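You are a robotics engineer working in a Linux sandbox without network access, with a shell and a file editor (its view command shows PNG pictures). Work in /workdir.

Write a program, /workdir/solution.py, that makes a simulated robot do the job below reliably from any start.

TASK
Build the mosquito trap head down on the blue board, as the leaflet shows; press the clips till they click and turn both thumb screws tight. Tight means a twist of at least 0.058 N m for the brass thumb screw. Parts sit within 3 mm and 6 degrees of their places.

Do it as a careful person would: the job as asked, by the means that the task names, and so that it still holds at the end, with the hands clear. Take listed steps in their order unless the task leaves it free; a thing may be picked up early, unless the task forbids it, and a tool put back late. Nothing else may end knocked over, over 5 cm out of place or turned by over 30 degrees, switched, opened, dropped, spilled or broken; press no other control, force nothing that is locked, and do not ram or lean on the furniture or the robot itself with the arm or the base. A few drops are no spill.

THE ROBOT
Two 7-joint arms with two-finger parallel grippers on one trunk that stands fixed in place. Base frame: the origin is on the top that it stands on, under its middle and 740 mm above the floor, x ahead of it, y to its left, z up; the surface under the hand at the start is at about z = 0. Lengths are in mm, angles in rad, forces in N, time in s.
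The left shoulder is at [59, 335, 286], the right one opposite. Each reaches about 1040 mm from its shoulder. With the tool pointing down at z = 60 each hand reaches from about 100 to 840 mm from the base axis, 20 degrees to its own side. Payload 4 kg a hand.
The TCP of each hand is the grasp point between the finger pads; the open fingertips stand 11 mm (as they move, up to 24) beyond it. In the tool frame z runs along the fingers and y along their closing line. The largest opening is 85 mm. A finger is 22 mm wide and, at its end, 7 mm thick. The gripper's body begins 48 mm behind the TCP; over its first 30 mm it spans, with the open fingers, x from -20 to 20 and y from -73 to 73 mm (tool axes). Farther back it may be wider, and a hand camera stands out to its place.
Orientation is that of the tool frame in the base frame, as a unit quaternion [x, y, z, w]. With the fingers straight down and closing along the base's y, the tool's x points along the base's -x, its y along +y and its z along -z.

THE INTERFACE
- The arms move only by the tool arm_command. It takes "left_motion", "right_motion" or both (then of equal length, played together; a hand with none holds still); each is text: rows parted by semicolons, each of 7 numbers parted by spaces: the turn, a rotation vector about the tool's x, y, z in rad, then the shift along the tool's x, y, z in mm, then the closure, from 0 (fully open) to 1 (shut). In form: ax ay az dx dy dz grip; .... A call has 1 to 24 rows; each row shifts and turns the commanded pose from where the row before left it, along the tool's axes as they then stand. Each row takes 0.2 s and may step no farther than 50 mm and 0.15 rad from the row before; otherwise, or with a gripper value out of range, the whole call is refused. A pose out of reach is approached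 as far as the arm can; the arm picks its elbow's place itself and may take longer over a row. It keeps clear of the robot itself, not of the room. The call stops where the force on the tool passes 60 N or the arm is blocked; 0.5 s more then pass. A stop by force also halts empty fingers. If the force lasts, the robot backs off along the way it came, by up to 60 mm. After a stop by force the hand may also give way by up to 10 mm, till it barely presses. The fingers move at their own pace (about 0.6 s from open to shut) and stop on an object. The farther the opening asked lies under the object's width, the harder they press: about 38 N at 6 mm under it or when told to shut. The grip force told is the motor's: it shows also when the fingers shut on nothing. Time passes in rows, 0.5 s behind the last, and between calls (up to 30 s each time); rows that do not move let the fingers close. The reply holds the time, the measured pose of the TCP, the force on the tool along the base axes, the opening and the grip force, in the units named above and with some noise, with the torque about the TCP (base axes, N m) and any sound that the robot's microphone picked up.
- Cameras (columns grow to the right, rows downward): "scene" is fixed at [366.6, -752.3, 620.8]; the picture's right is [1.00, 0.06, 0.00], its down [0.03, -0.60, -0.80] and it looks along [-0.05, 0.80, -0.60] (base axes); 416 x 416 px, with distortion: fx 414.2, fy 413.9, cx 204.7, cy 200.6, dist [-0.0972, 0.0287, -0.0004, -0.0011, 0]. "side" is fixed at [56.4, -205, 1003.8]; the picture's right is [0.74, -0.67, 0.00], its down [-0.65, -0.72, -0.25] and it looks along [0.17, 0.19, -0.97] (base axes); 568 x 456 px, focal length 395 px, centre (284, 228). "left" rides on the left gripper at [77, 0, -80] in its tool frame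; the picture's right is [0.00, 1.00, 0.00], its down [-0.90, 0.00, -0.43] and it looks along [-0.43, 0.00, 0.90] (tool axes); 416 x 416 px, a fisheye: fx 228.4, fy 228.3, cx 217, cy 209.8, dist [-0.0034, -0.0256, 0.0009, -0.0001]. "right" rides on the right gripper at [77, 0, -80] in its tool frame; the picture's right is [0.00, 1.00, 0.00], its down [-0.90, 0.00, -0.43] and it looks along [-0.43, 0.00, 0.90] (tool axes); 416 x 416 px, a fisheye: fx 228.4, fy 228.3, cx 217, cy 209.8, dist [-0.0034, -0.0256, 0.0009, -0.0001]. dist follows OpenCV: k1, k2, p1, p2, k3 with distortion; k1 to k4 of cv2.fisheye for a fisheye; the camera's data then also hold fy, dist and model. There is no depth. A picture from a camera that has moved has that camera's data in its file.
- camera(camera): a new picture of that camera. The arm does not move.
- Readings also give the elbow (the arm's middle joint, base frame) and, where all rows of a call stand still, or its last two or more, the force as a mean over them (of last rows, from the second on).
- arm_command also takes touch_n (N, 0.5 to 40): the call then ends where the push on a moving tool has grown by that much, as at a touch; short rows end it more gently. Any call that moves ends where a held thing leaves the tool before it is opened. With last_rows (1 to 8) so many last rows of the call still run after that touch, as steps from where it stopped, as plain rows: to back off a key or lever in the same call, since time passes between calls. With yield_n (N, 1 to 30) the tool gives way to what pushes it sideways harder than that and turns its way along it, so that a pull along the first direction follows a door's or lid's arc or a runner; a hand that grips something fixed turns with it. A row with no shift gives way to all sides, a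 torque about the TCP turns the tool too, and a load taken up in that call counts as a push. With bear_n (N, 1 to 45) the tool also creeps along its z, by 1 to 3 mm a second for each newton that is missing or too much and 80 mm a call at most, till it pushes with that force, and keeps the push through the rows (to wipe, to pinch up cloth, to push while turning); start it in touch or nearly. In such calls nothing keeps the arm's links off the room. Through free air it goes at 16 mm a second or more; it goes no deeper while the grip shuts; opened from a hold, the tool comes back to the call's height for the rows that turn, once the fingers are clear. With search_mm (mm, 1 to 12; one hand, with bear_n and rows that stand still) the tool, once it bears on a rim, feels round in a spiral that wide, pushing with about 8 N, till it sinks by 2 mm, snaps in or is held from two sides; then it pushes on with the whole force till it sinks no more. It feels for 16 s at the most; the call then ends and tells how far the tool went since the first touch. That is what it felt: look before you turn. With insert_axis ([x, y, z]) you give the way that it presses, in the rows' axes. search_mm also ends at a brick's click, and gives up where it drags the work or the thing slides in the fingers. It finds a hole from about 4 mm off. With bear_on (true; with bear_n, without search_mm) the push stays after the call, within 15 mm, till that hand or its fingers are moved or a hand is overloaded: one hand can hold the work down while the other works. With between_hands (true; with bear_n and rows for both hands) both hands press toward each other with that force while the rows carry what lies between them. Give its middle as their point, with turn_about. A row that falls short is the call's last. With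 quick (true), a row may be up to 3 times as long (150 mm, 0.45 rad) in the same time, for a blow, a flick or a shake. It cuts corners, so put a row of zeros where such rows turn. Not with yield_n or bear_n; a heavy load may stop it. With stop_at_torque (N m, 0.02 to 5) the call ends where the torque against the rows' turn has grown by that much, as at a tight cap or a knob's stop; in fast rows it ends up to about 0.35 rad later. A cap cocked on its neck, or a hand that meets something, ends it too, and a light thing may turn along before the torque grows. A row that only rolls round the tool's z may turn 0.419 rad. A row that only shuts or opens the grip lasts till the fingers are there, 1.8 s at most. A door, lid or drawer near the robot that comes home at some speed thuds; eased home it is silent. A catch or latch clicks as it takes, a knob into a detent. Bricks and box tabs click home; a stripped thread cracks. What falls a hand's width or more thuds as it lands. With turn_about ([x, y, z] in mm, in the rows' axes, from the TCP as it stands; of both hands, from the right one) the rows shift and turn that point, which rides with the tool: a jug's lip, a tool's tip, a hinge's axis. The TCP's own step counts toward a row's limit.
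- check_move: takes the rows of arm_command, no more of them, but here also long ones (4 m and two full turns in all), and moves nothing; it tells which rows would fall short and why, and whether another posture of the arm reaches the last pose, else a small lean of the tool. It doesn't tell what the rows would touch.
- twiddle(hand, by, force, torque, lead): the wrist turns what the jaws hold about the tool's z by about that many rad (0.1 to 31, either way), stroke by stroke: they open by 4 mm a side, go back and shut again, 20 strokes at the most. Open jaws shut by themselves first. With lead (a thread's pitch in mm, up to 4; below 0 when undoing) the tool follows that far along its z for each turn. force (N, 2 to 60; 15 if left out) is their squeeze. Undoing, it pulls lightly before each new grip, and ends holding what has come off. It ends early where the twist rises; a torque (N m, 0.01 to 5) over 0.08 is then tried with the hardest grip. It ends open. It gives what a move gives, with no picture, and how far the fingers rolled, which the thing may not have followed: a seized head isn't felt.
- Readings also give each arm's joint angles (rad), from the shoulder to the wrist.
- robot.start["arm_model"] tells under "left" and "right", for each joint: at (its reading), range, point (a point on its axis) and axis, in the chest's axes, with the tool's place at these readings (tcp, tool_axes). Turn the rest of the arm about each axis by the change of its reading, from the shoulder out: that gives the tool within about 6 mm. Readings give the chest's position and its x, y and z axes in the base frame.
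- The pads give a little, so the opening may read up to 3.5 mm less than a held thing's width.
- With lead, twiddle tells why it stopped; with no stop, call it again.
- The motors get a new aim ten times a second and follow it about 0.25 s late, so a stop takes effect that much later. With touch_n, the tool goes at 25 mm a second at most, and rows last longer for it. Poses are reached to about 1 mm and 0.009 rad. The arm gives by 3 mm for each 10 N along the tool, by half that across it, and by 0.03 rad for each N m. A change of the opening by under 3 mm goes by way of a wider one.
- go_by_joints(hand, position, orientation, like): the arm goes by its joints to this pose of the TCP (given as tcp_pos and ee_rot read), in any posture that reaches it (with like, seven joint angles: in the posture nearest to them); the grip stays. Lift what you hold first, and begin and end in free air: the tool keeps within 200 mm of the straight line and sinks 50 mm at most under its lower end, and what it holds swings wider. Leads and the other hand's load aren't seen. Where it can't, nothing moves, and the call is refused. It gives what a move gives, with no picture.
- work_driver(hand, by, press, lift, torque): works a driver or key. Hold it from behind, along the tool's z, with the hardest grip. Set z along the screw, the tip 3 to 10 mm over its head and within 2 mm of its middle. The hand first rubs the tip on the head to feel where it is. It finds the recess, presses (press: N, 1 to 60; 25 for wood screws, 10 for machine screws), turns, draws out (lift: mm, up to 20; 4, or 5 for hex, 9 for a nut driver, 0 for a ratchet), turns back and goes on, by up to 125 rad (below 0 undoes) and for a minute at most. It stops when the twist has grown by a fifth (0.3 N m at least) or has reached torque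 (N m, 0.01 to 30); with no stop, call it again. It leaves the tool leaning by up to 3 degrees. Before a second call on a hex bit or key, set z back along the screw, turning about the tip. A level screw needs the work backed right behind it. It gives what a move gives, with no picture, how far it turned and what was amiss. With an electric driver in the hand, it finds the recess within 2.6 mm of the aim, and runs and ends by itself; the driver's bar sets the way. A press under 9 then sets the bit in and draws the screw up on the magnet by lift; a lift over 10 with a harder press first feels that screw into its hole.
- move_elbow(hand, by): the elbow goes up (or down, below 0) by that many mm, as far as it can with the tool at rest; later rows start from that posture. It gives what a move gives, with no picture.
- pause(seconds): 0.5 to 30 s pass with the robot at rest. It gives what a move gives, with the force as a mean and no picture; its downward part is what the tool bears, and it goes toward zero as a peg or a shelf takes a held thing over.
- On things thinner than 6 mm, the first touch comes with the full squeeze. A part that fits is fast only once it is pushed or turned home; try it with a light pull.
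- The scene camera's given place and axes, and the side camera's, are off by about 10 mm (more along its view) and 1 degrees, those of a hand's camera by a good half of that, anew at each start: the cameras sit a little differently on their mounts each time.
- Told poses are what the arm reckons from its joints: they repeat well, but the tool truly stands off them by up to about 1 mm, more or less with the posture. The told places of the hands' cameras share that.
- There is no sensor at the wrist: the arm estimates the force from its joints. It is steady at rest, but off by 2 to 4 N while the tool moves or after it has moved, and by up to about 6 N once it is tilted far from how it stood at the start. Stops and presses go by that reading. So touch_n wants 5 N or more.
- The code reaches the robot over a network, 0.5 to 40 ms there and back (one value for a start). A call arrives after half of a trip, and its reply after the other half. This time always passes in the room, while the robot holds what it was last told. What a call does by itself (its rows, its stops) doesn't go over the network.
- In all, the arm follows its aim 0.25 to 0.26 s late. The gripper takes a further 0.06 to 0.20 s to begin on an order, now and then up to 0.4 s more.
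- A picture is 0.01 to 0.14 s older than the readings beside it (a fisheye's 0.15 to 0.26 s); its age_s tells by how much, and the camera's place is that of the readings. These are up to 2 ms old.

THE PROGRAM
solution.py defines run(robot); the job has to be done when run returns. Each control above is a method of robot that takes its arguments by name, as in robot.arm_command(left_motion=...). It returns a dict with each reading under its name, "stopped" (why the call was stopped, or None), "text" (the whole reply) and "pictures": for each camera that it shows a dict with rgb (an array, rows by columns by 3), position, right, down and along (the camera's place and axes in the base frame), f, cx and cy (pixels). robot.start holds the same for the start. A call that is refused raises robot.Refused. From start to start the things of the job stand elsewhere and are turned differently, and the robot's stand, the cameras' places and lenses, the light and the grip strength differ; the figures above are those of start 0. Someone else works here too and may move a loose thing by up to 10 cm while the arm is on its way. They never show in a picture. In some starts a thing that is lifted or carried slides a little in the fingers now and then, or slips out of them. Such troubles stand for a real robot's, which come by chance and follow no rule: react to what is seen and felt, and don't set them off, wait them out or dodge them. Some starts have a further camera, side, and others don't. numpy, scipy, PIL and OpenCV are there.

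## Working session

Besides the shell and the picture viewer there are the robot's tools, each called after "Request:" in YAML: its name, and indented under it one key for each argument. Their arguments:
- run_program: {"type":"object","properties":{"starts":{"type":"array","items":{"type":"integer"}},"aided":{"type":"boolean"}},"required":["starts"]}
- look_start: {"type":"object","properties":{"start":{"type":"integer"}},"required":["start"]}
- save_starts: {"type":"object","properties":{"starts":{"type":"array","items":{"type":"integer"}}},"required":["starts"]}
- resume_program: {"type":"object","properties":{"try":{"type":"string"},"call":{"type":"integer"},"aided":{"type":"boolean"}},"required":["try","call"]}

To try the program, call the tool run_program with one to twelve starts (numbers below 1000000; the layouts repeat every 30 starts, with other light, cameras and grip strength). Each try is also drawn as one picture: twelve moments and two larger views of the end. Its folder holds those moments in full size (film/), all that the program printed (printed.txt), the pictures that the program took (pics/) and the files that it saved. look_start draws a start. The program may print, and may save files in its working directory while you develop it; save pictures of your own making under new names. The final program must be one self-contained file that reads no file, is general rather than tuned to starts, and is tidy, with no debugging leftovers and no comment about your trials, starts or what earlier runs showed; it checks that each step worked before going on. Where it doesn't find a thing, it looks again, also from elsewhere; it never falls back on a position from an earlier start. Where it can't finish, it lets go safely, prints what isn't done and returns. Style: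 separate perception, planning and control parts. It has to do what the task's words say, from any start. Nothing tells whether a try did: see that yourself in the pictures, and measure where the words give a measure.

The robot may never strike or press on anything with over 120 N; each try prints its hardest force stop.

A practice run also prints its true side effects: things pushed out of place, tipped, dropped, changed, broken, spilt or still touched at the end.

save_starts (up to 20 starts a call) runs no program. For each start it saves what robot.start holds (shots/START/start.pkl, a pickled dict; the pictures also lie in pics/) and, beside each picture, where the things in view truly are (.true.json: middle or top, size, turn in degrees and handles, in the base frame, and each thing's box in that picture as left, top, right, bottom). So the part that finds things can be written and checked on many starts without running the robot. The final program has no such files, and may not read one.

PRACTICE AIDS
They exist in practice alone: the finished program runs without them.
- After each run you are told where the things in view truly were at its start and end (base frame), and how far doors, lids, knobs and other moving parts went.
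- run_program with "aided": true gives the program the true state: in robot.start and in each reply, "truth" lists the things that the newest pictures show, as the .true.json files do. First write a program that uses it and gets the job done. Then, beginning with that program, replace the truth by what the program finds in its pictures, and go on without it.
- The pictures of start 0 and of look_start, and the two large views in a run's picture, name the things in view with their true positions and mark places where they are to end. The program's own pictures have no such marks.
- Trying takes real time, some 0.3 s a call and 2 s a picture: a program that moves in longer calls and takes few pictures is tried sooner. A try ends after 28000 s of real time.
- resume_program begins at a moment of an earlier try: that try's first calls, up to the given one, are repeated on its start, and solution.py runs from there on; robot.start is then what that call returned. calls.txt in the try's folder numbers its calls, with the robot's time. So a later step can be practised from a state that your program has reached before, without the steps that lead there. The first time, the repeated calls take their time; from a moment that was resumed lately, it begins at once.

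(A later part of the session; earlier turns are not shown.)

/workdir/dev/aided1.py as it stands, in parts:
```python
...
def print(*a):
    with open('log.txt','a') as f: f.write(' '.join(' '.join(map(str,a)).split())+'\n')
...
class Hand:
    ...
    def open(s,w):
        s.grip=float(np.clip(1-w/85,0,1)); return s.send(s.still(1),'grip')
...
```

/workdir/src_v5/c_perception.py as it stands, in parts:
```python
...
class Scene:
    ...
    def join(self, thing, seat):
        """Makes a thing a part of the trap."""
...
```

Request:
run_program:
  starts: [26,27,28,29,130,241,352,463,574,685,796,907]
  aided: false

```text
start 26: the program ran to its end; ended at 726 s after 478 calls; force stops 0; side effects: none; picture: runs/035_start26/film.png
truly, at the start (base frame, mm): small square fan middle [360.0, 312.0, 20.0], turned -90.0 degrees; funnel cover middle [280.0, -238.0, 42.0], turned -90.0 degrees; lithium cell middle [248.0, 152.0, 21.0], turned -90.0 degrees; round led disc middle [330.0, 169.0, 22.0], turned -90.0 degrees; purple light dome middle [470.0, 42.0, 25.0], turned -90.0 degrees; side post middle [265.0, 232.0, 30.0], turned -90.0 degrees; side post middle [265.0, 277.0, 30.0], turned -90.0 degrees; fan housing middle [445.0, 212.0, 31.0], turned -90.0 degrees; brass thumb screw middle [475.0, -18.0, 31.0], turned -90.0 degrees; brass thumb screw middle [475.0, -68.0, 31.0], turned -90.0 degrees; grey catch cage middle [435.0, -178.0, 41.0], turned -90.0 degrees; studded bottom plate middle [435.0, -321.0, 22.0], turned -90.0 degrees; rubber foot middle [238.0, -333.0, 19.0], turned -90.0 degrees; rubber foot middle [272.0, -369.0, 19.0], turned -90.0 degrees; rubber foot middle [306.0, -333.0, 19.0], turned -90.0 degrees;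 rubber foot middle [340.0, -369.0, 19.0], turned -90.0 degrees
truly, at the end (base frame, mm): small square fan middle [301.0, -78.0, 89.0], turned -90.0 degrees; funnel cover middle [301.0, -77.0, 125.0], turned -90.0 degrees; lithium cell middle [301.0, -77.0, 26.0], turned -90.0 degrees; round led disc middle [301.0, -77.0, 46.0], turned -91.0 degrees; purple light dome middle [301.0, -77.0, 52.0], turned -91.0 degrees; side post middle [301.0, -123.0, 59.0], turned -90.0 degrees; side post middle [301.0, -31.0, 59.0], turned -91.0 degrees; fan housing middle [301.0, -77.0, 88.0], turned -90.0 degrees; brass thumb screw middle [342.0, -36.0, 117.0], turned -91.0 degrees; brass thumb screw middle [259.0, -118.0, 117.0], turned -105.0 degrees; grey catch cage middle [301.0, -77.0, 139.0], turned -90.0 degrees; studded bottom plate middle [301.0, -77.0, 173.0], turned -92.0 degrees; rubber foot middle [263.0, -113.0, 178.0], turned -92.0 degrees; rubber foot middle [265.0, -39.0, 178.0], turned -82.0 degrees; rubber foot middle [337.0, -115.0, 178.0], turned -93.0 degrees; rubber foot middle [339.0, -41.0, 178.0], turned -93.0 degrees
The trap is built.

start 27: the program ran to its end; ended at 704 s after 479 calls; force stops 0; side effects: none; picture: runs/035_start27/film.png
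truly, at the start (base frame, mm): small square fan middle [360.0, 312.0, 20.0], turned -90.0 degrees; funnel cover middle [280.0, -238.0, 42.0], turned -90.0 degrees; lithium cell middle [248.0, 152.0, 21.0], turned -90.0 degrees; round led disc middle [330.0, 169.0, 22.0], turned -90.0 degrees; purple light dome middle [470.0, 42.0, 25.0], turned -90.0 degrees; side post middle [265.0, 232.0, 30.0], turned -90.0 degrees; side post middle [265.0, 277.0, 30.0], turned -90.0 degrees; fan housing middle [445.0, 212.0, 31.0], turned -90.0 degrees; brass thumb screw middle [475.0, -18.0, 31.0], turned -90.0 degrees; brass thumb screw middle [475.0, -68.0, 31.0], turned -90.0 degrees; grey catch cage middle [435.0, -178.0, 41.0], turned -90.0 degrees; studded bottom plate middle [435.0, -321.0, 22.0], turned -90.0 degrees; rubber foot middle [238.0, -333.0, 19.0], turned -90.0 degrees; rubber foot middle [272.0, -369.0, 19.0], turned -90.0 degrees; rubber foot middle [306.0, -333.0, 19.0], turned -90.0 degrees; rubber foot middle [340.0, -369.0, 19.0], turned -90.0 degrees
truly, at the end (base frame, mm): small square fan middle [300.0, -77.0, 89.0], turned -89.0 degrees; funnel cover middle [299.0, -77.0, 125.0], turned -89.0 degrees; lithium cell middle [300.0, -77.0, 26.0], turned -90.0 degrees; round led disc middle [300.0, -77.0, 46.0], turned -90.0 degrees; purple light dome middle [300.0, -77.0, 52.0], turned -90.0 degrees; side post middle [300.0, -123.0, 59.0], turned -89.0 degrees; side post middle [300.0, -31.0, 59.0], turned -89.0 degrees; fan housing middle [300.0, -77.0, 88.0], turned -89.0 degrees; brass thumb screw middle [341.0, -36.0, 117.0], turned -100.0 degrees; brass thumb screw middle [259.0, -119.0, 117.0], turned -101.0 degrees; grey catch cage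 middle [299.0, -77.0, 139.0], turned -89.0 degrees; studded bottom plate middle [299.0, -77.0, 173.0], turned -90.0 degrees; rubber foot middle [263.0, -115.0, 178.0], turned -90.0 degrees; rubber foot middle [262.0, -41.0, 178.0], turned -87.0 degrees; rubber foot middle [337.0, -114.0, 178.0], turned -95.0 degrees; rubber foot middle [336.0, -40.0, 178.0], turned -90.0 degrees
The trap is built.

start 28: the program ran to its end; ended at 709 s after 473 calls; force stops 0; side effects: none; picture: runs/035_start28/film.png
truly, at the start (base frame, mm): small square fan middle [360.0, 312.0, 20.0], turned -90.0 degrees; funnel cover middle [280.0, -238.0, 42.0], turned -90.0 degrees; lithium cell middle [248.0, 152.0, 21.0], turned -90.0 degrees; round led disc middle [330.0, 169.0, 22.0], turned -90.0 degrees; purple light dome middle [470.0, 42.0, 25.0], turned -90.0 degrees; side post middle [265.0, 232.0, 30.0], turned -90.0 degrees; side post middle [265.0, 277.0, 30.0], turned -90.0 degrees; fan housing middle [445.0, 212.0, 31.0], turned -90.0 degrees; brass thumb screw middle [475.0, -18.0, 31.0], turned -90.0 degrees; brass thumb screw middle [475.0, -68.0, 31.0], turned -90.0 degrees; grey catch cage middle [435.0, -178.0, 41.0], turned -90.0 degrees; studded bottom plate middle [435.0, -321.0, 22.0], turned -90.0 degrees; rubber foot middle [238.0, -333.0, 19.0], turned -90.0 degrees; rubber foot middle [272.0, -369.0, 19.0], turned -90.0 degrees; rubber foot middle [306.0, -333.0, 19.0], turned -90.0 degrees; rubber foot middle [340.0, -369.0, 19.0], turned -90.0 degrees
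truly, at the end (base frame, mm): small square fan middle [300.0, -77.0, 89.0], turned -89.0 degrees; funnel cover middle [299.0, -77.0, 125.0], turned -89.0 degrees; lithium cell middle [300.0, -77.0, 26.0], turned -89.0 degrees; round led disc middle [300.0, -77.0, 46.0], turned -90.0 degrees; purple light dome middle [300.0, -77.0, 52.0], turned -90.0 degrees; side post middle [300.0, -123.0, 59.0], turned -89.0 degrees; side post middle [299.0, -31.0, 59.0], turned -90.0 degrees; fan housing middle [300.0, -77.0, 88.0], turned -89.0 degrees; brass thumb screw middle [340.0, -36.0, 117.0], turned -107.0 degrees; brass thumb screw middle [259.0, -119.0, 117.0], turned -94.0 degrees; grey catch cage middle [299.0, -77.0, 139.0], turned -90.0 degrees; studded bottom plate middle [299.0, -77.0, 173.0], turned -89.0 degrees; rubber foot middle [263.0, -114.0, 178.0], turned -89.0 degrees; rubber foot middle [262.0, -40.0, 178.0], turned -91.0 degrees; rubber foot middle [337.0, -114.0, 178.0], turned -90.0 degrees; rubber foot middle [336.0, -40.0, 178.0], turned -88.0 degrees
The trap is built.

start 29: the program ran to its end; ended at 709 s after 473 calls; force stops 0; side effects: none; picture: runs/035_start29/film.png
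truly, at the start (base frame, mm): small square fan middle [360.0, 312.0, 20.0], turned -90.0 degrees; funnel cover middle [280.0, -238.0, 42.0], turned -90.0 degrees; lithium cell middle [248.0, 152.0, 21.0], turned -90.0 degrees; round led disc middle [330.0, 169.0, 22.0], turned -90.0 degrees; purple light dome middle [470.0, 42.0, 25.0], turned -90.0 degrees; side post middle [265.0, 232.0, 30.0], turned -90.0 degrees; side post middle [265.0, 277.0, 30.0], turned -90.0 degrees; fan housing middle [445.0, 212.0, 31.0], turned -90.0 degrees; brass thumb screw middle [475.0, -18.0, 31.0], turned -90.0 degrees; brass thumb screw middle [475.0, -68.0, 31.0], turned -90.0 degrees; grey catch cage middle [435.0, -178.0, 41.0], turned -90.0 degrees; studded bottom plate middle [435.0, -321.0, 22.0], turned -90.0 degrees; rubber foot middle [238.0, -333.0, 19.0], turned -90.0 degrees; rubber foot middle [272.0, -369.0, 19.0], turned -90.0 degrees; rubber foot middle [306.0, -333.0, 19.0], turned -90.0 degrees; rubber foot middle [340.0, -369.0, 19.0], turned -90.0 degrees
truly, at the end (base frame, mm): small square fan middle [299.0, -77.0, 89.0], turned -89.0 degrees; funnel cover middle [300.0, -77.0, 125.0], turned -89.0 degrees; lithium cell middle [300.0, -78.0, 26.0], turned -89.0 degrees; round led disc middle [300.0, -78.0, 46.0], turned -90.0 degrees; purple light dome middle [300.0, -78.0, 52.0], turned -89.0 degrees; side post middle [300.0, -124.0, 59.0], turned -90.0 degrees; side post middle [299.0, -32.0, 59.0], turned -89.0 degrees; fan housing middle [300.0, -78.0, 88.0], turned -89.0 degrees; brass thumb screw middle [340.0, -36.0, 117.0], turned -101.0 degrees; brass thumb screw middle [259.0, -119.0, 117.0], turned -97.0 degrees; grey catch cage middle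 [300.0, -77.0, 139.0], turned -90.0 degrees; studded bottom plate middle [300.0, -77.0, 173.0], turned -90.0 degrees; rubber foot middle [263.0, -114.0, 178.0], turned -88.0 degrees; rubber foot middle [263.0, -40.0, 178.0], turned -90.0 degrees; rubber foot middle [337.0, -114.0, 178.0], turned -89.0 degrees; rubber foot middle [337.0, -40.0, 178.0], turned -91.0 degrees
The trap is built.

start 130: the program ran to its end; ended at 702 s after 479 calls; force stops 0; side effects: none; picture: runs/035_start130/film.png
truly, at the start (base frame, mm): small square fan middle [360.0, 312.0, 20.0], turned -90.0 degrees; funnel cover middle [280.0, -238.0, 42.0], turned -90.0 degrees; lithium cell middle [248.0, 152.0, 21.0], turned -90.0 degrees; round led disc middle [330.0, 169.0, 22.0], turned -90.0 degrees; purple light dome middle [470.0, 42.0, 25.0], turned -90.0 degrees; side post middle [265.0, 232.0, 30.0], turned -90.0 degrees; side post middle [265.0, 277.0, 30.0], turned -90.0 degrees; fan housing middle [445.0, 212.0, 31.0], turned -90.0 degrees; brass thumb screw middle [475.0, -18.0, 31.0], turned -90.0 degrees; brass thumb screw middle [475.0, -68.0, 31.0], turned -90.0 degrees; grey catch cage middle [435.0, -178.0, 41.0], turned -90.0 degrees; studded bottom plate middle [435.0, -321.0, 22.0], turned -90.0 degrees; rubber foot middle [238.0, -333.0, 19.0], turned -90.0 degrees; rubber foot middle [272.0, -369.0, 19.0], turned -90.0 degrees; rubber foot middle [306.0, -333.0, 19.0], turned -90.0 degrees; rubber foot middle [340.0, -369.0, 19.0], turned -90.0 degrees
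truly, at the end (base frame, mm): small square fan middle [301.0, -78.0, 89.0], turned -90.0 degrees; funnel cover middle [300.0, -77.0, 125.0], turned -90.0 degrees; lithium cell middle [301.0, -77.0, 26.0], turned -90.0 degrees; round led disc middle [301.0, -77.0, 46.0], turned -90.0 degrees; purple light dome middle [301.0, -77.0, 52.0], turned -91.0 degrees; side post middle [301.0, -123.0, 59.0], turned -90.0 degrees; side post middle [301.0, -31.0, 59.0], turned -90.0 degrees; fan housing middle [301.0, -77.0, 88.0], turned -90.0 degrees; brass thumb screw middle [342.0, -36.0, 117.0], turned -104.0 degrees; brass thumb screw middle [260.0, -118.0, 117.0], turned -106.0 degrees; grey catch cage middle [300.0, -77.0, 139.0], turned -90.0 degrees; studded bottom plate middle [300.0, -77.0, 173.0], turned -90.0 degrees; rubber foot middle [263.0, -114.0, 178.0], turned -90.0 degrees; rubber foot middle [263.0, -40.0, 178.0], turned -91.0 degrees; rubber foot middle [337.0, -115.0, 178.0], turned -92.0 degrees; rubber foot middle [337.0, -41.0, 178.0], turned -85.0 degrees
The trap is built.

start 241: the program ran to its end; ended at 706 s after 481 calls; force stops 0; side effects: none; picture: runs/035_start241/film.png
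truly, at the start (base frame, mm): small square fan middle [360.0, 312.0, 20.0], turned -90.0 degrees; funnel cover middle [280.0, -238.0, 42.0], turned -90.0 degrees; lithium cell middle [248.0, 152.0, 21.0], turned -90.0 degrees; round led disc middle [330.0, 169.0, 22.0], turned -90.0 degrees; purple light dome middle [470.0, 42.0, 25.0], turned -90.0 degrees; side post middle [265.0, 232.0, 30.0], turned -90.0 degrees; side post middle [265.0, 277.0, 30.0], turned -90.0 degrees; fan housing middle [445.0, 212.0, 31.0], turned -90.0 degrees; brass thumb screw middle [475.0, -18.0, 31.0], turned -90.0 degrees; brass thumb screw middle [475.0, -68.0, 31.0], turned -90.0 degrees; grey catch cage middle [435.0, -178.0, 41.0], turned -90.0 degrees; studded bottom plate middle [435.0, -321.0, 22.0], turned -90.0 degrees; rubber foot middle [238.0, -333.0, 19.0], turned -90.0 degrees; rubber foot middle [272.0, -369.0, 19.0], turned -90.0 degrees; rubber foot middle [306.0, -333.0, 19.0], turned -90.0 degrees; rubber foot middle [340.0, -369.0, 19.0], turned -90.0 degrees
truly, at the end (base frame, mm): small square fan middle [301.0, -78.0, 89.0], turned -90.0 degrees; funnel cover middle [300.0, -77.0, 125.0], turned -90.0 degrees; lithium cell middle [301.0, -77.0, 25.0], turned -90.0 degrees; round led disc middle [300.0, -77.0, 46.0], turned -91.0 degrees; purple light dome middle [300.0, -77.0, 52.0], turned -92.0 degrees; side post middle [300.0, -123.0, 59.0], turned -90.0 degrees; side post middle [301.0, -31.0, 59.0], turned -90.0 degrees; fan housing middle [300.0, -77.0, 88.0], turned -90.0 degrees; brass thumb screw middle [342.0, -37.0, 117.0], turned -104.0 degrees; brass thumb screw middle [259.0, -118.0, 117.0], turned -105.0 degrees; grey catch cage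 middle [300.0, -77.0, 139.0], turned -91.0 degrees; studded bottom plate middle [300.0, -77.0, 173.0], turned -91.0 degrees; rubber foot middle [263.0, -114.0, 178.0], turned -90.0 degrees; rubber foot middle [264.0, -40.0, 178.0], turned -91.0 degrees; rubber foot middle [337.0, -115.0, 178.0], turned -89.0 degrees; rubber foot middle [338.0, -41.0, 178.0], turned -90.0 degrees
The trap is built.

start 352: the program ran to its end; ended at 721 s after 479 calls; force stops 0; side effects: none; picture: runs/035_start352/film.png
truly, at the start (base frame, mm): small square fan middle [360.0, 312.0, 20.0], turned -90.0 degrees; funnel cover middle [280.0, -238.0, 42.0], turned -90.0 degrees; lithium cell middle [248.0, 152.0, 21.0], turned -90.0 degrees; round led disc middle [330.0, 169.0, 22.0], turned -90.0 degrees; purple light dome middle [470.0, 42.0, 25.0], turned -90.0 degrees; side post middle [265.0, 232.0, 30.0], turned -90.0 degrees; side post middle [265.0, 277.0, 30.0], turned -90.0 degrees; fan housing middle [445.0, 212.0, 31.0], turned -90.0 degrees; brass thumb screw middle [475.0, -18.0, 31.0], turned -90.0 degrees; brass thumb screw middle [475.0, -68.0, 31.0], turned -90.0 degrees; grey catch cage middle [435.0, -178.0, 41.0], turned -90.0 degrees; studded bottom plate middle [435.0, -321.0, 22.0], turned -90.0 degrees; rubber foot middle [238.0, -333.0, 19.0], turned -90.0 degrees; rubber foot middle [272.0, -369.0, 19.0], turned -90.0 degrees; rubber foot middle [306.0, -333.0, 19.0], turned -90.0 degrees; rubber foot middle [340.0, -369.0, 19.0], turned -90.0 degrees
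truly, at the end (base frame, mm): small square fan middle [301.0, -78.0, 89.0], turned -91.0 degrees; funnel cover middle [301.0, -77.0, 125.0], turned -90.0 degrees; lithium cell middle [300.0, -77.0, 26.0], turned -90.0 degrees; round led disc middle [301.0, -77.0, 46.0], turned -91.0 degrees; purple light dome middle [301.0, -77.0, 52.0], turned -90.0 degrees; side post middle [301.0, -123.0, 59.0], turned -90.0 degrees; side post middle [301.0, -31.0, 59.0], turned -91.0 degrees; fan housing middle [301.0, -77.0, 88.0], turned -90.0 degrees; brass thumb screw middle [342.0, -36.0, 117.0], turned -98.0 degrees; brass thumb screw middle [260.0, -118.0, 117.0], turned -100.0 degrees; grey catch cage middle [301.0, -77.0, 139.0], turned -90.0 degrees; studded bottom plate middle [301.0, -77.0, 173.0], turned -90.0 degrees; rubber foot middle [264.0, -114.0, 178.0], turned -90.0 degrees; rubber foot middle [264.0, -40.0, 178.0], turned -88.0 degrees; rubber foot middle [338.0, -114.0, 178.0], turned -93.0 degrees; rubber foot middle [338.0, -40.0, 178.0], turned -89.0 degrees
The trap is built.

start 463: the program ran to its end; ended at 715 s after 480 calls; force stops 0; side effects: none; picture: runs/035_start463/film.png
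truly, at the start (base frame, mm): small square fan middle [360.0, 312.0, 20.0], turned -90.0 degrees; funnel cover middle [280.0, -238.0, 42.0], turned -90.0 degrees; lithium cell middle [248.0, 152.0, 21.0], turned -90.0 degrees; round led disc middle [330.0, 169.0, 22.0], turned -90.0 degrees; purple light dome middle [470.0, 42.0, 25.0], turned -90.0 degrees; side post middle [265.0, 232.0, 30.0], turned -90.0 degrees; side post middle [265.0, 277.0, 30.0], turned -90.0 degrees; fan housing middle [445.0, 212.0, 31.0], turned -90.0 degrees; brass thumb screw middle [475.0, -18.0, 31.0], turned -90.0 degrees; brass thumb screw middle [475.0, -68.0, 31.0], turned -90.0 degrees; grey catch cage middle [435.0, -178.0, 41.0], turned -90.0 degrees; studded bottom plate middle [435.0, -321.0, 22.0], turned -90.0 degrees; rubber foot middle [238.0, -333.0, 19.0], turned -90.0 degrees; rubber foot middle [272.0, -369.0, 19.0], turned -90.0 degrees; rubber foot middle [306.0, -333.0, 19.0], turned -90.0 degrees; rubber foot middle [340.0, -369.0, 19.0], turned -90.0 degrees
truly, at the end (base frame, mm): small square fan middle [301.0, -78.0, 89.0], turned -91.0 degrees; funnel cover middle [300.0, -78.0, 125.0], turned -91.0 degrees; lithium cell middle [300.0, -78.0, 25.0], turned -90.0 degrees; round led disc middle [300.0, -78.0, 46.0], turned -90.0 degrees; purple light dome middle [300.0, -78.0, 52.0], turned -90.0 degrees; side post middle [300.0, -124.0, 59.0], turned -91.0 degrees; side post middle [301.0, -32.0, 59.0], turned -91.0 degrees; fan housing middle [300.0, -78.0, 88.0], turned -91.0 degrees; brass thumb screw middle [342.0, -38.0, 117.0], turned -94.0 degrees; brass thumb screw middle [259.0, -119.0, 117.0], turned -102.0 degrees; grey catch cage middle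 [300.0, -78.0, 139.0], turned -92.0 degrees; studded bottom plate middle [300.0, -78.0, 173.0], turned -92.0 degrees; rubber foot middle [262.0, -114.0, 178.0], turned -90.0 degrees; rubber foot middle [265.0, -40.0, 178.0], turned -92.0 degrees; rubber foot middle [336.0, -117.0, 178.0], turned -92.0 degrees; rubber foot middle [339.0, -43.0, 178.0], turned -93.0 degrees
The trap is built.

start 574: the program ran to its end; ended at 741 s after 490 calls; force stops 0; side effects: none; picture: runs/035_start574/film.png
truly, at the start (base frame, mm): small square fan middle [360.0, 312.0, 20.0], turned -90.0 degrees; funnel cover middle [280.0, -238.0, 42.0], turned -90.0 degrees; lithium cell middle [248.0, 152.0, 21.0], turned -90.0 degrees; round led disc middle [330.0, 169.0, 22.0], turned -90.0 degrees; purple light dome middle [470.0, 42.0, 25.0], turned -90.0 degrees; side post middle [265.0, 232.0, 30.0], turned -90.0 degrees; side post middle [265.0, 277.0, 30.0], turned -90.0 degrees; fan housing middle [445.0, 212.0, 31.0], turned -90.0 degrees; brass thumb screw middle [475.0, -18.0, 31.0], turned -90.0 degrees; brass thumb screw middle [475.0, -68.0, 31.0], turned -90.0 degrees; grey catch cage middle [435.0, -178.0, 41.0], turned -90.0 degrees; studded bottom plate middle [435.0, -321.0, 22.0], turned -90.0 degrees; rubber foot middle [238.0, -333.0, 19.0], turned -90.0 degrees; rubber foot middle [272.0, -369.0, 19.0], turned -90.0 degrees; rubber foot middle [306.0, -333.0, 19.0], turned -90.0 degrees; rubber foot middle [340.0, -369.0, 19.0], turned -90.0 degrees
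truly, at the end (base frame, mm): small square fan middle [301.0, -77.0, 89.0], turned -90.0 degrees; funnel cover middle [300.0, -77.0, 125.0], turned -90.0 degrees; lithium cell middle [300.0, -77.0, 26.0], turned -90.0 degrees; round led disc middle [300.0, -77.0, 46.0], turned -91.0 degrees; purple light dome middle [300.0, -77.0, 52.0], turned -92.0 degrees; side post middle [300.0, -123.0, 59.0], turned -90.0 degrees; side post middle [300.0, -31.0, 59.0], turned -90.0 degrees; fan housing middle [300.0, -77.0, 88.0], turned -90.0 degrees; brass thumb screw middle [341.0, -37.0, 117.0], turned -96.0 degrees; brass thumb screw middle [259.0, -118.0, 117.0], turned -99.0 degrees; grey catch cage middle [300.0, -77.0, 139.0], turned -91.0 degrees; studded bottom plate middle [300.0, -77.0, 173.0], turned -91.0 degrees; rubber foot middle [263.0, -113.0, 178.0], turned -91.0 degrees; rubber foot middle [264.0, -39.0, 178.0], turned -95.0 degrees; rubber foot middle [337.0, -114.0, 178.0], turned -94.0 degrees; rubber foot middle [338.0, -41.0, 178.0], turned -82.0 degrees
The trap is built.

start 685: the program ran to its end; ended at 712 s after 476 calls; force stops 0; side effects: none; picture: runs/035_start685/film.png
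truly, at the start (base frame, mm): small square fan middle [360.0, 312.0, 20.0], turned -90.0 degrees; funnel cover middle [280.0, -238.0, 42.0], turned -90.0 degrees; lithium cell middle [248.0, 152.0, 21.0], turned -90.0 degrees; round led disc middle [330.0, 169.0, 22.0], turned -90.0 degrees; purple light dome middle [470.0, 42.0, 25.0], turned -90.0 degrees; side post middle [265.0, 232.0, 30.0], turned -90.0 degrees; side post middle [265.0, 277.0, 30.0], turned -90.0 degrees; fan housing middle [445.0, 212.0, 31.0], turned -90.0 degrees; brass thumb screw middle [475.0, -18.0, 31.0], turned -90.0 degrees; brass thumb screw middle [475.0, -68.0, 31.0], turned -90.0 degrees; grey catch cage middle [435.0, -178.0, 41.0], turned -90.0 degrees; studded bottom plate middle [435.0, -321.0, 22.0], turned -90.0 degrees; rubber foot middle [238.0, -333.0, 19.0], turned -90.0 degrees; rubber foot middle [272.0, -369.0, 19.0], turned -90.0 degrees; rubber foot middle [306.0, -333.0, 19.0], turned -90.0 degrees; rubber foot middle [340.0, -369.0, 19.0], turned -90.0 degrees
truly, at the end (base frame, mm): small square fan middle [301.0, -78.0, 89.0], turned -91.0 degrees; funnel cover middle [300.0, -77.0, 125.0], turned -90.0 degrees; lithium cell middle [301.0, -77.0, 26.0], turned -90.0 degrees; round led disc middle [301.0, -77.0, 46.0], turned -90.0 degrees; purple light dome middle [301.0, -77.0, 52.0], turned -90.0 degrees; side post middle [301.0, -123.0, 59.0], turned -90.0 degrees; side post middle [301.0, -31.0, 59.0], turned -90.0 degrees; fan housing middle [301.0, -77.0, 88.0], turned -90.0 degrees; brass thumb screw middle [342.0, -37.0, 117.0], turned -98.0 degrees; brass thumb screw middle [259.0, -118.0, 117.0], turned -100.0 degrees; grey catch cage middle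 [300.0, -77.0, 139.0], turned -90.0 degrees; studded bottom plate middle [300.0, -77.0, 173.0], turned -91.0 degrees; rubber foot middle [263.0, -114.0, 178.0], turned -90.0 degrees; rubber foot middle [264.0, -40.0, 178.0], turned -90.0 degrees; rubber foot middle [337.0, -115.0, 178.0], turned -91.0 degrees; rubber foot middle [338.0, -41.0, 178.0], turned -91.0 degrees
The trap is built.

start 796: the program ran to its end; ended at 728 s after 491 calls; force stops 0; side effects: none; picture: runs/035_start796/film.png
truly, at the start (base frame, mm): small square fan middle [360.0, 312.0, 20.0], turned -90.0 degrees; funnel cover middle [280.0, -238.0, 42.0], turned -90.0 degrees; lithium cell middle [248.0, 152.0, 21.0], turned -90.0 degrees; round led disc middle [330.0, 169.0, 22.0], turned -90.0 degrees; purple light dome middle [470.0, 42.0, 25.0], turned -90.0 degrees; side post middle [265.0, 232.0, 30.0], turned -90.0 degrees; side post middle [265.0, 277.0, 30.0], turned -90.0 degrees; fan housing middle [445.0, 212.0, 31.0], turned -90.0 degrees; brass thumb screw middle [475.0, -18.0, 31.0], turned -90.0 degrees; brass thumb screw middle [475.0, -68.0, 31.0], turned -90.0 degrees; grey catch cage middle [435.0, -178.0, 41.0], turned -90.0 degrees; studded bottom plate middle [435.0, -321.0, 22.0], turned -90.0 degrees; rubber foot middle [238.0, -333.0, 19.0], turned -90.0 degrees; rubber foot middle [272.0, -369.0, 19.0], turned -90.0 degrees; rubber foot middle [306.0, -333.0, 19.0], turned -90.0 degrees; rubber foot middle [340.0, -369.0, 19.0], turned -90.0 degrees
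truly, at the end (base frame, mm): small square fan middle [301.0, -78.0, 89.0], turned -90.0 degrees; funnel cover middle [300.0, -77.0, 125.0], turned -90.0 degrees; lithium cell middle [300.0, -78.0, 25.0], turned -90.0 degrees; round led disc middle [300.0, -78.0, 46.0], turned -96.0 degrees; purple light dome middle [300.0, -78.0, 52.0], turned -96.0 degrees; side post middle [300.0, -124.0, 59.0], turned -90.0 degrees; side post middle [300.0, -32.0, 59.0], turned -90.0 degrees; fan housing middle [300.0, -78.0, 88.0], turned -90.0 degrees; brass thumb screw middle [341.0, -37.0, 117.0], turned -96.0 degrees; brass thumb screw middle [259.0, -119.0, 117.0], turned -100.0 degrees; grey catch cage middle [300.0, -77.0, 139.0], turned -90.0 degrees; studded bottom plate middle [300.0, -77.0, 173.0], turned -90.0 degrees; rubber foot middle [263.0, -114.0, 178.0], turned -89.0 degrees; rubber foot middle [263.0, -40.0, 178.0], turned -91.0 degrees; rubber foot middle [337.0, -114.0, 178.0], turned -90.0 degrees; rubber foot middle [337.0, -40.0, 178.0], turned -90.0 degrees
The trap is built.

start 907: the program ran to its end; ended at 740 s after 502 calls; force stops 0; side effects: none; picture: runs/035_start907/film.png
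truly, at the start (base frame, mm): small square fan middle [360.0, 312.0, 20.0], turned -90.0 degrees; funnel cover middle [280.0, -238.0, 42.0], turned -90.0 degrees; lithium cell middle [248.0, 152.0, 21.0], turned -90.0 degrees; round led disc middle [330.0, 169.0, 22.0], turned -90.0 degrees; purple light dome middle [470.0, 42.0, 25.0], turned -90.0 degrees; side post middle [265.0, 232.0, 30.0], turned -90.0 degrees; side post middle [265.0, 277.0, 30.0], turned -90.0 degrees; fan housing middle [445.0, 212.0, 31.0], turned -90.0 degrees; brass thumb screw middle [475.0, -18.0, 31.0], turned -90.0 degrees; brass thumb screw middle [475.0, -68.0, 31.0], turned -90.0 degrees; grey catch cage middle [435.0, -178.0, 41.0], turned -90.0 degrees; studded bottom plate middle [435.0, -321.0, 22.0], turned -90.0 degrees; rubber foot middle [238.0, -333.0, 19.0], turned -90.0 degrees; rubber foot middle [272.0, -369.0, 19.0], turned -90.0 degrees; rubber foot middle [306.0, -333.0, 19.0], turned -90.0 degrees; rubber foot middle [340.0, -369.0, 19.0], turned -90.0 degrees
truly, at the end (base frame, mm): small square fan middle [301.0, -78.0, 89.0], turned -90.0 degrees; funnel cover middle [300.0, -78.0, 125.0], turned -89.0 degrees; lithium cell middle [300.0, -78.0, 26.0], turned -90.0 degrees; round led disc middle [300.0, -78.0, 46.0], turned -90.0 degrees; purple light dome middle [300.0, -78.0, 52.0], turned -90.0 degrees; side post middle [300.0, -124.0, 59.0], turned -90.0 degrees; side post middle [300.0, -32.0, 59.0], turned -90.0 degrees; fan housing middle [300.0, -78.0, 88.0], turned -90.0 degrees; brass thumb screw middle [341.0, -36.0, 117.0], turned -95.0 degrees; brass thumb screw middle [260.0, -119.0, 117.0], turned -98.0 degrees; grey catch cage middle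 [300.0, -78.0, 139.0], turned -90.0 degrees; studded bottom plate middle [300.0, -78.0, 173.0], turned -90.0 degrees; rubber foot middle [263.0, -115.0, 178.0], turned -92.0 degrees; rubber foot middle [263.0, -41.0, 178.0], turned -90.0 degrees; rubber foot middle [337.0, -115.0, 178.0], turned -90.0 degrees; rubber foot middle [337.0, -41.0, 178.0], turned -90.0 degrees
cage: it slipped out of the fingers
The trap is built.
```

```bash
cd /workdir/runs; ls 035_start907 035_start907/film; head -5 035_start907/calls.txt | cut -c1-300; grep -n twiddle 035_start907/calls.txt | cut -c1-400; for d in 035_*; do echo $d $(grep -c twiddle $d/calls.txt) $(grep -c go_by_joints $d/calls.txt) $(cat $d/printed.txt | tr '\n' '|'); done; cmp ../solution.py ../solution_v5.py && echo identical
```

```text
035_start907:
calls.txt
film
film.png
pics
printed.txt
solution.py

035_start907/film:
00_0s.png
01_48s.png
02_81s.png
03_105s.png
04_134s.png
05_168s.png
06_232s.png
07_291s.png
08_374s.png
09_475s.png
10_662s.png
11_740s.png
1 1.7 s arm_command
2 3.2 s move_elbow
3 4.1 s arm_command
4 5.2 s arm_command
5 5.2 s camera
269:269 397.2 s twiddle
300:300 506.5 s twiddle
035_start130 2 0 The trap is built.|
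035_start241 2 0 The trap is built.|
035_start26 2 0 The trap is built.|
035_start27 2 0 The trap is built.|
035_start28 2 0 The trap is built.|
035_start29 2 0 The trap is built.|
035_start352 2 0 The trap is built.|
035_start463 2 0 The trap is built.|
035_start574 2 1 The trap is built.|
035_start685 2 0 The trap is built.|
035_start796 2 0 The trap is built.|
035_start907 2 0 cage: it slipped out of the fingers|The trap is built.|
identical
```

View /workdir/runs/035_start907/film.png

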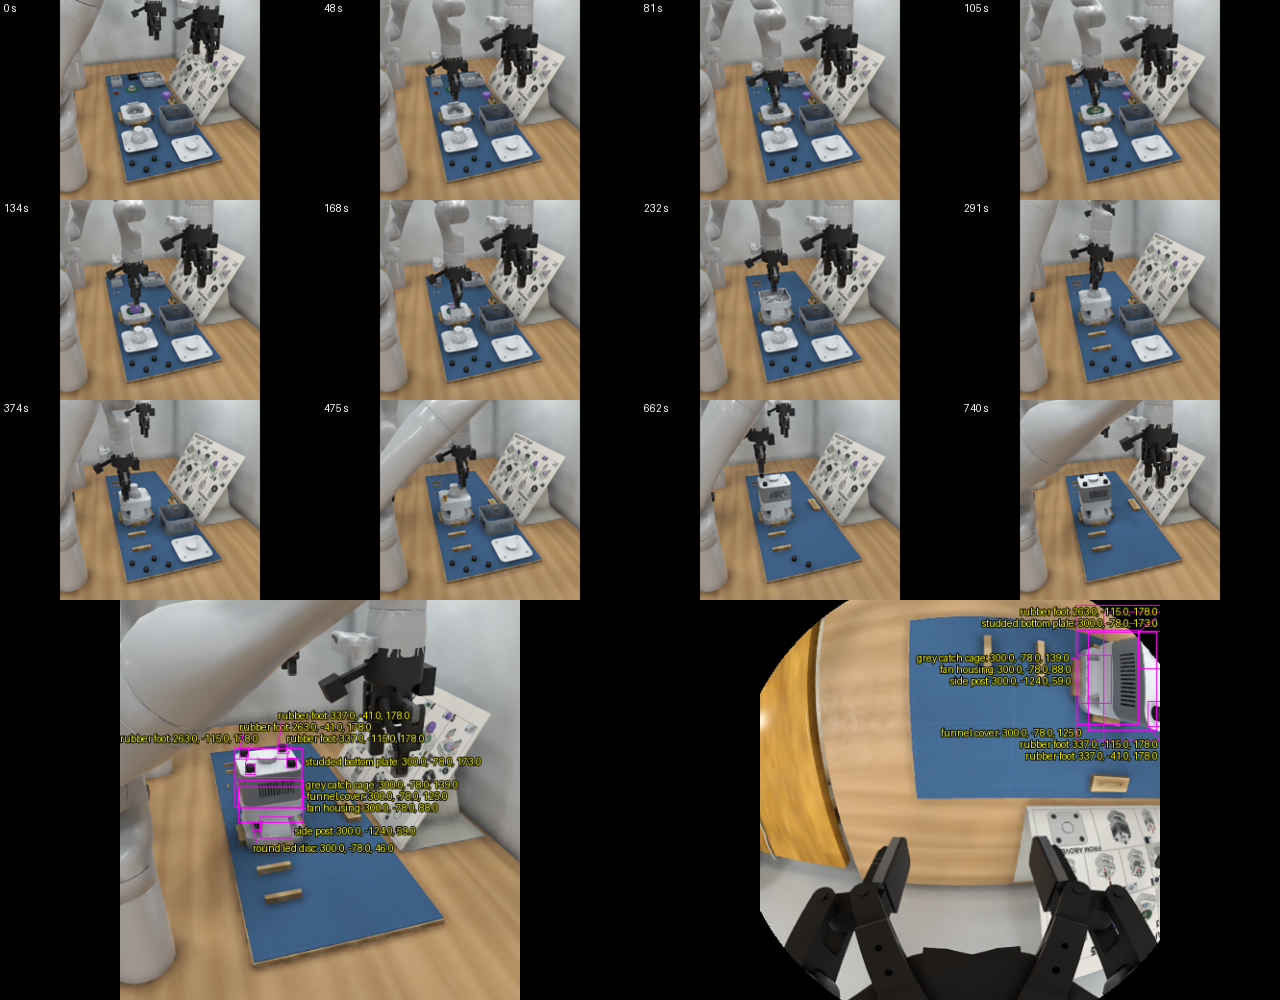

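```bash
cd /workdir/runs; for s in 27 574 796 907; do echo "== $s"; python - <<E
import re
L=[l.split() for l in open('035_start$s/calls.txt')]
ab={'arm_command':'.','camera':'C','check_move':'k','twiddle':'T','move_elbow':'E','go_by_joints':'J'}
print(''.join(ab.get(l[3],'?') for l in L if len(l)>3))
E
done; ls 035_start907/pics | grep png | tr '\n' ' '
```

```text
== 27
.E..C.C.CC.E..C.C.CC...Ck..C..C...C.....................Ck..C..C...C.................Ck..C..C...C..................Ck..C..C...C.................Ck..C..C...C.................Ck..C..C...C..................Ck..C..C...C......C...Ck..C..C...C......Ck..C..C...C...............T...Ck..C..C...C...............T...Ck..C..C...C.................Ck..C..C...C.................Ck..C..C...C................Ck..C..C...C................Ck..C..C...C.................Ck..C..C...C................C..
== 574
.E..C.C.CC.E..C.C.CC...Ck..Ck.C..C...C...................Ck..C..C...C................Ck..C..C...C................Ck..C..C...C.................Ck..C..C...C.................Ck..C..C...C................Ck..C..C...C......C...Ck..C..C...C......Ck..C..C...C...............T...Ck..C..C...C...............T...Ck..C..C...C................Ck..C..C...C.................Ck..C..C...C................Ck..C.Jk.C..C.C.Ck..C..C...C................Ck..C..C...C................Ck..C..C...C.................C..
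== 796
.E..C.C.CC.E..C.C.CC...Ck..Ck.C..C...C....................Ck..C..C...C.................Ck..Ck.C..C.C.Ck..C..C...C................Ck..C..C...C................Ck..C..C...C................Ck..C..C...C................Ck..C..C...C......C...Ck..C..C...C......Ck..C..C...C...............T...Ck..C..C...C...............T...Ck..C..C...C.................Ck..C..C...C.................Ck..C..C...C................Ck..C..C...C.................Ck..C..C...C.................Ck..C..C...C.................C..
== 907
.E..C.C.CC.E..C.C.CC...Ck..Ck.C..C...C....................Ck..C..C...C.................Ck..C..C...C................Ck..C..C...C................Ck..C..C...C.................Ck..C..C...C.................Ck..C..C...C......C...Ck..C..C...C......Ck..C..C...C...............T...Ck..C..C...C...............T...Ck..C..C.......C.C.C..Ck..C..C...C..................Ck..C..C...C.................Ck..C..C...C.................Ck..C..C...C................Ck..C..C...C.................Ck..C..C...C.................C..
000_left.png 000_right.png 000_scene.png 000_side.png 006_left.png 008_left.png 010_left.png 011_left.png 017_right.png 019_right.png 021_right.png 022_right.png 027_left.png 032_left.png 036_left.png 039_left.png 044_left.png 069_left.png 074_left.png 077_left.png 082_left.png 103_left.png 108_left.png 111_left.png 116_left.png 135_left.png 140_left.png 143_left.png 148_left.png 166_left.png 171_left.png 174_left.png 179_left.png 199_left.png 203_left.png 206_left.png 211_left.png 230_left.png 235_left.png 238_left.png 242_left.png 250_left.png 254_right.png 259_right.png 262_right.png 266_right.png 274_right.png 278_right.png 281_right.png 286_right.png 310_right.png 314_right.png 317_right.png 321_right.png 345_right.png 349_right.png 352_right.png 360_right.png 362_right.png 365_right.png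 368_right.png 372_right.png 375_right.png 379_right.png 399_right.png 403_right.png 406_right.png 410_right.png 429_right.png 433_right.png 436_right.png 440_right.png 459_right.png 463_right.png 466_right.png 470_right.png 488_right.png 492_right.png 495_right.png 499_right.png 518_right.png 522_right.png 525_right.png 529_right.png 548_right.png 
```

```bash
cd /workdir/runs; python - <<'E'
from PIL import Image
import glob
def row(d,names):
    return [Image.open(f'{d}/pics/{n}.png').convert('RGB').resize((300,300)) for n in names]
import os
def pics(d): return sorted(os.path.basename(p)[:-4] for p in glob.glob(d+'/pics/*.png') if not os.path.basename(p).startswith('000'))
r1=row('035_start907',['349_right','352_right','360_right','365_right','372_right'])
P=pics('035_start796'); print(P[8:28])
r2=row('035_start796',P[17:22])
Q=pics('035_start574'); print(Q[58:76])
r3=row('035_start574',Q[62:67])
im=Image.new('RGB',(1500,900))
for j,r in enumerate((r1,r2,r3)):
    for i,x in enumerate(r): im.paste(x,(300*i,300*j))
im.save('/workdir/dev/final_check.png')
E
```

```text
['027_left', '032_left', '036_left', '039_left', '044_left', '069_left', '074_left', '077_left', '082_left', '103_left', '108_left', '111_left', '114_left', '117_left', '119_left', '124_left', '127_left', '132_left', '151_left', '155_left']
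['402_right', '406_right', '409_right', '413_right', '431_right', '435_right', '440_right', '443_right', '446_right', '448_right', '452_right', '455_right', '459_right', '477_right', '481_right', '484_right', '488_right', '506_right']
```

View /workdir/dev/final_check.png

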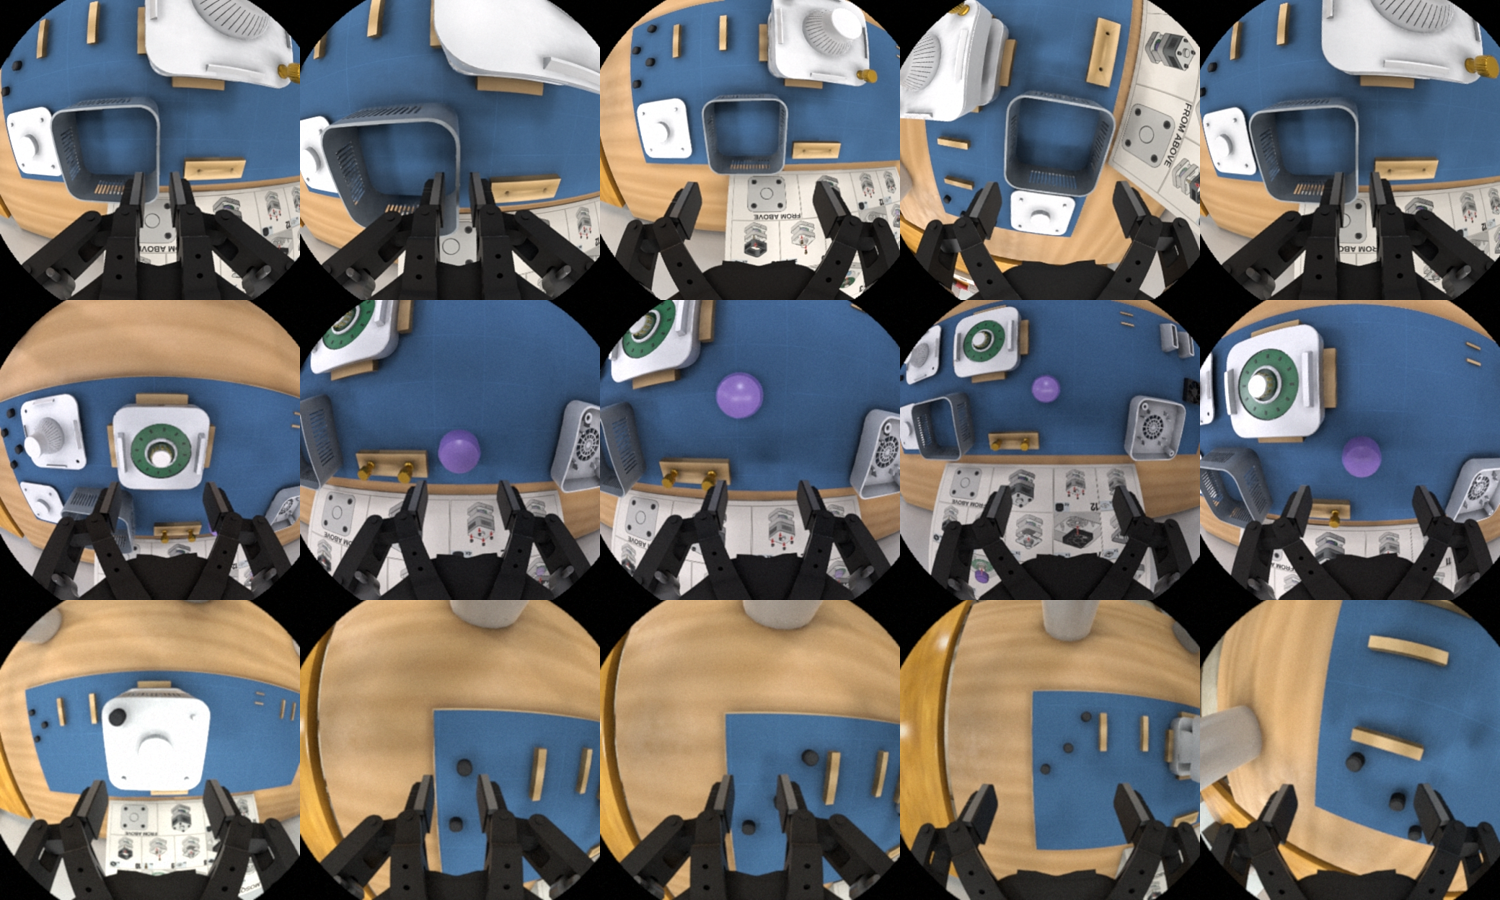

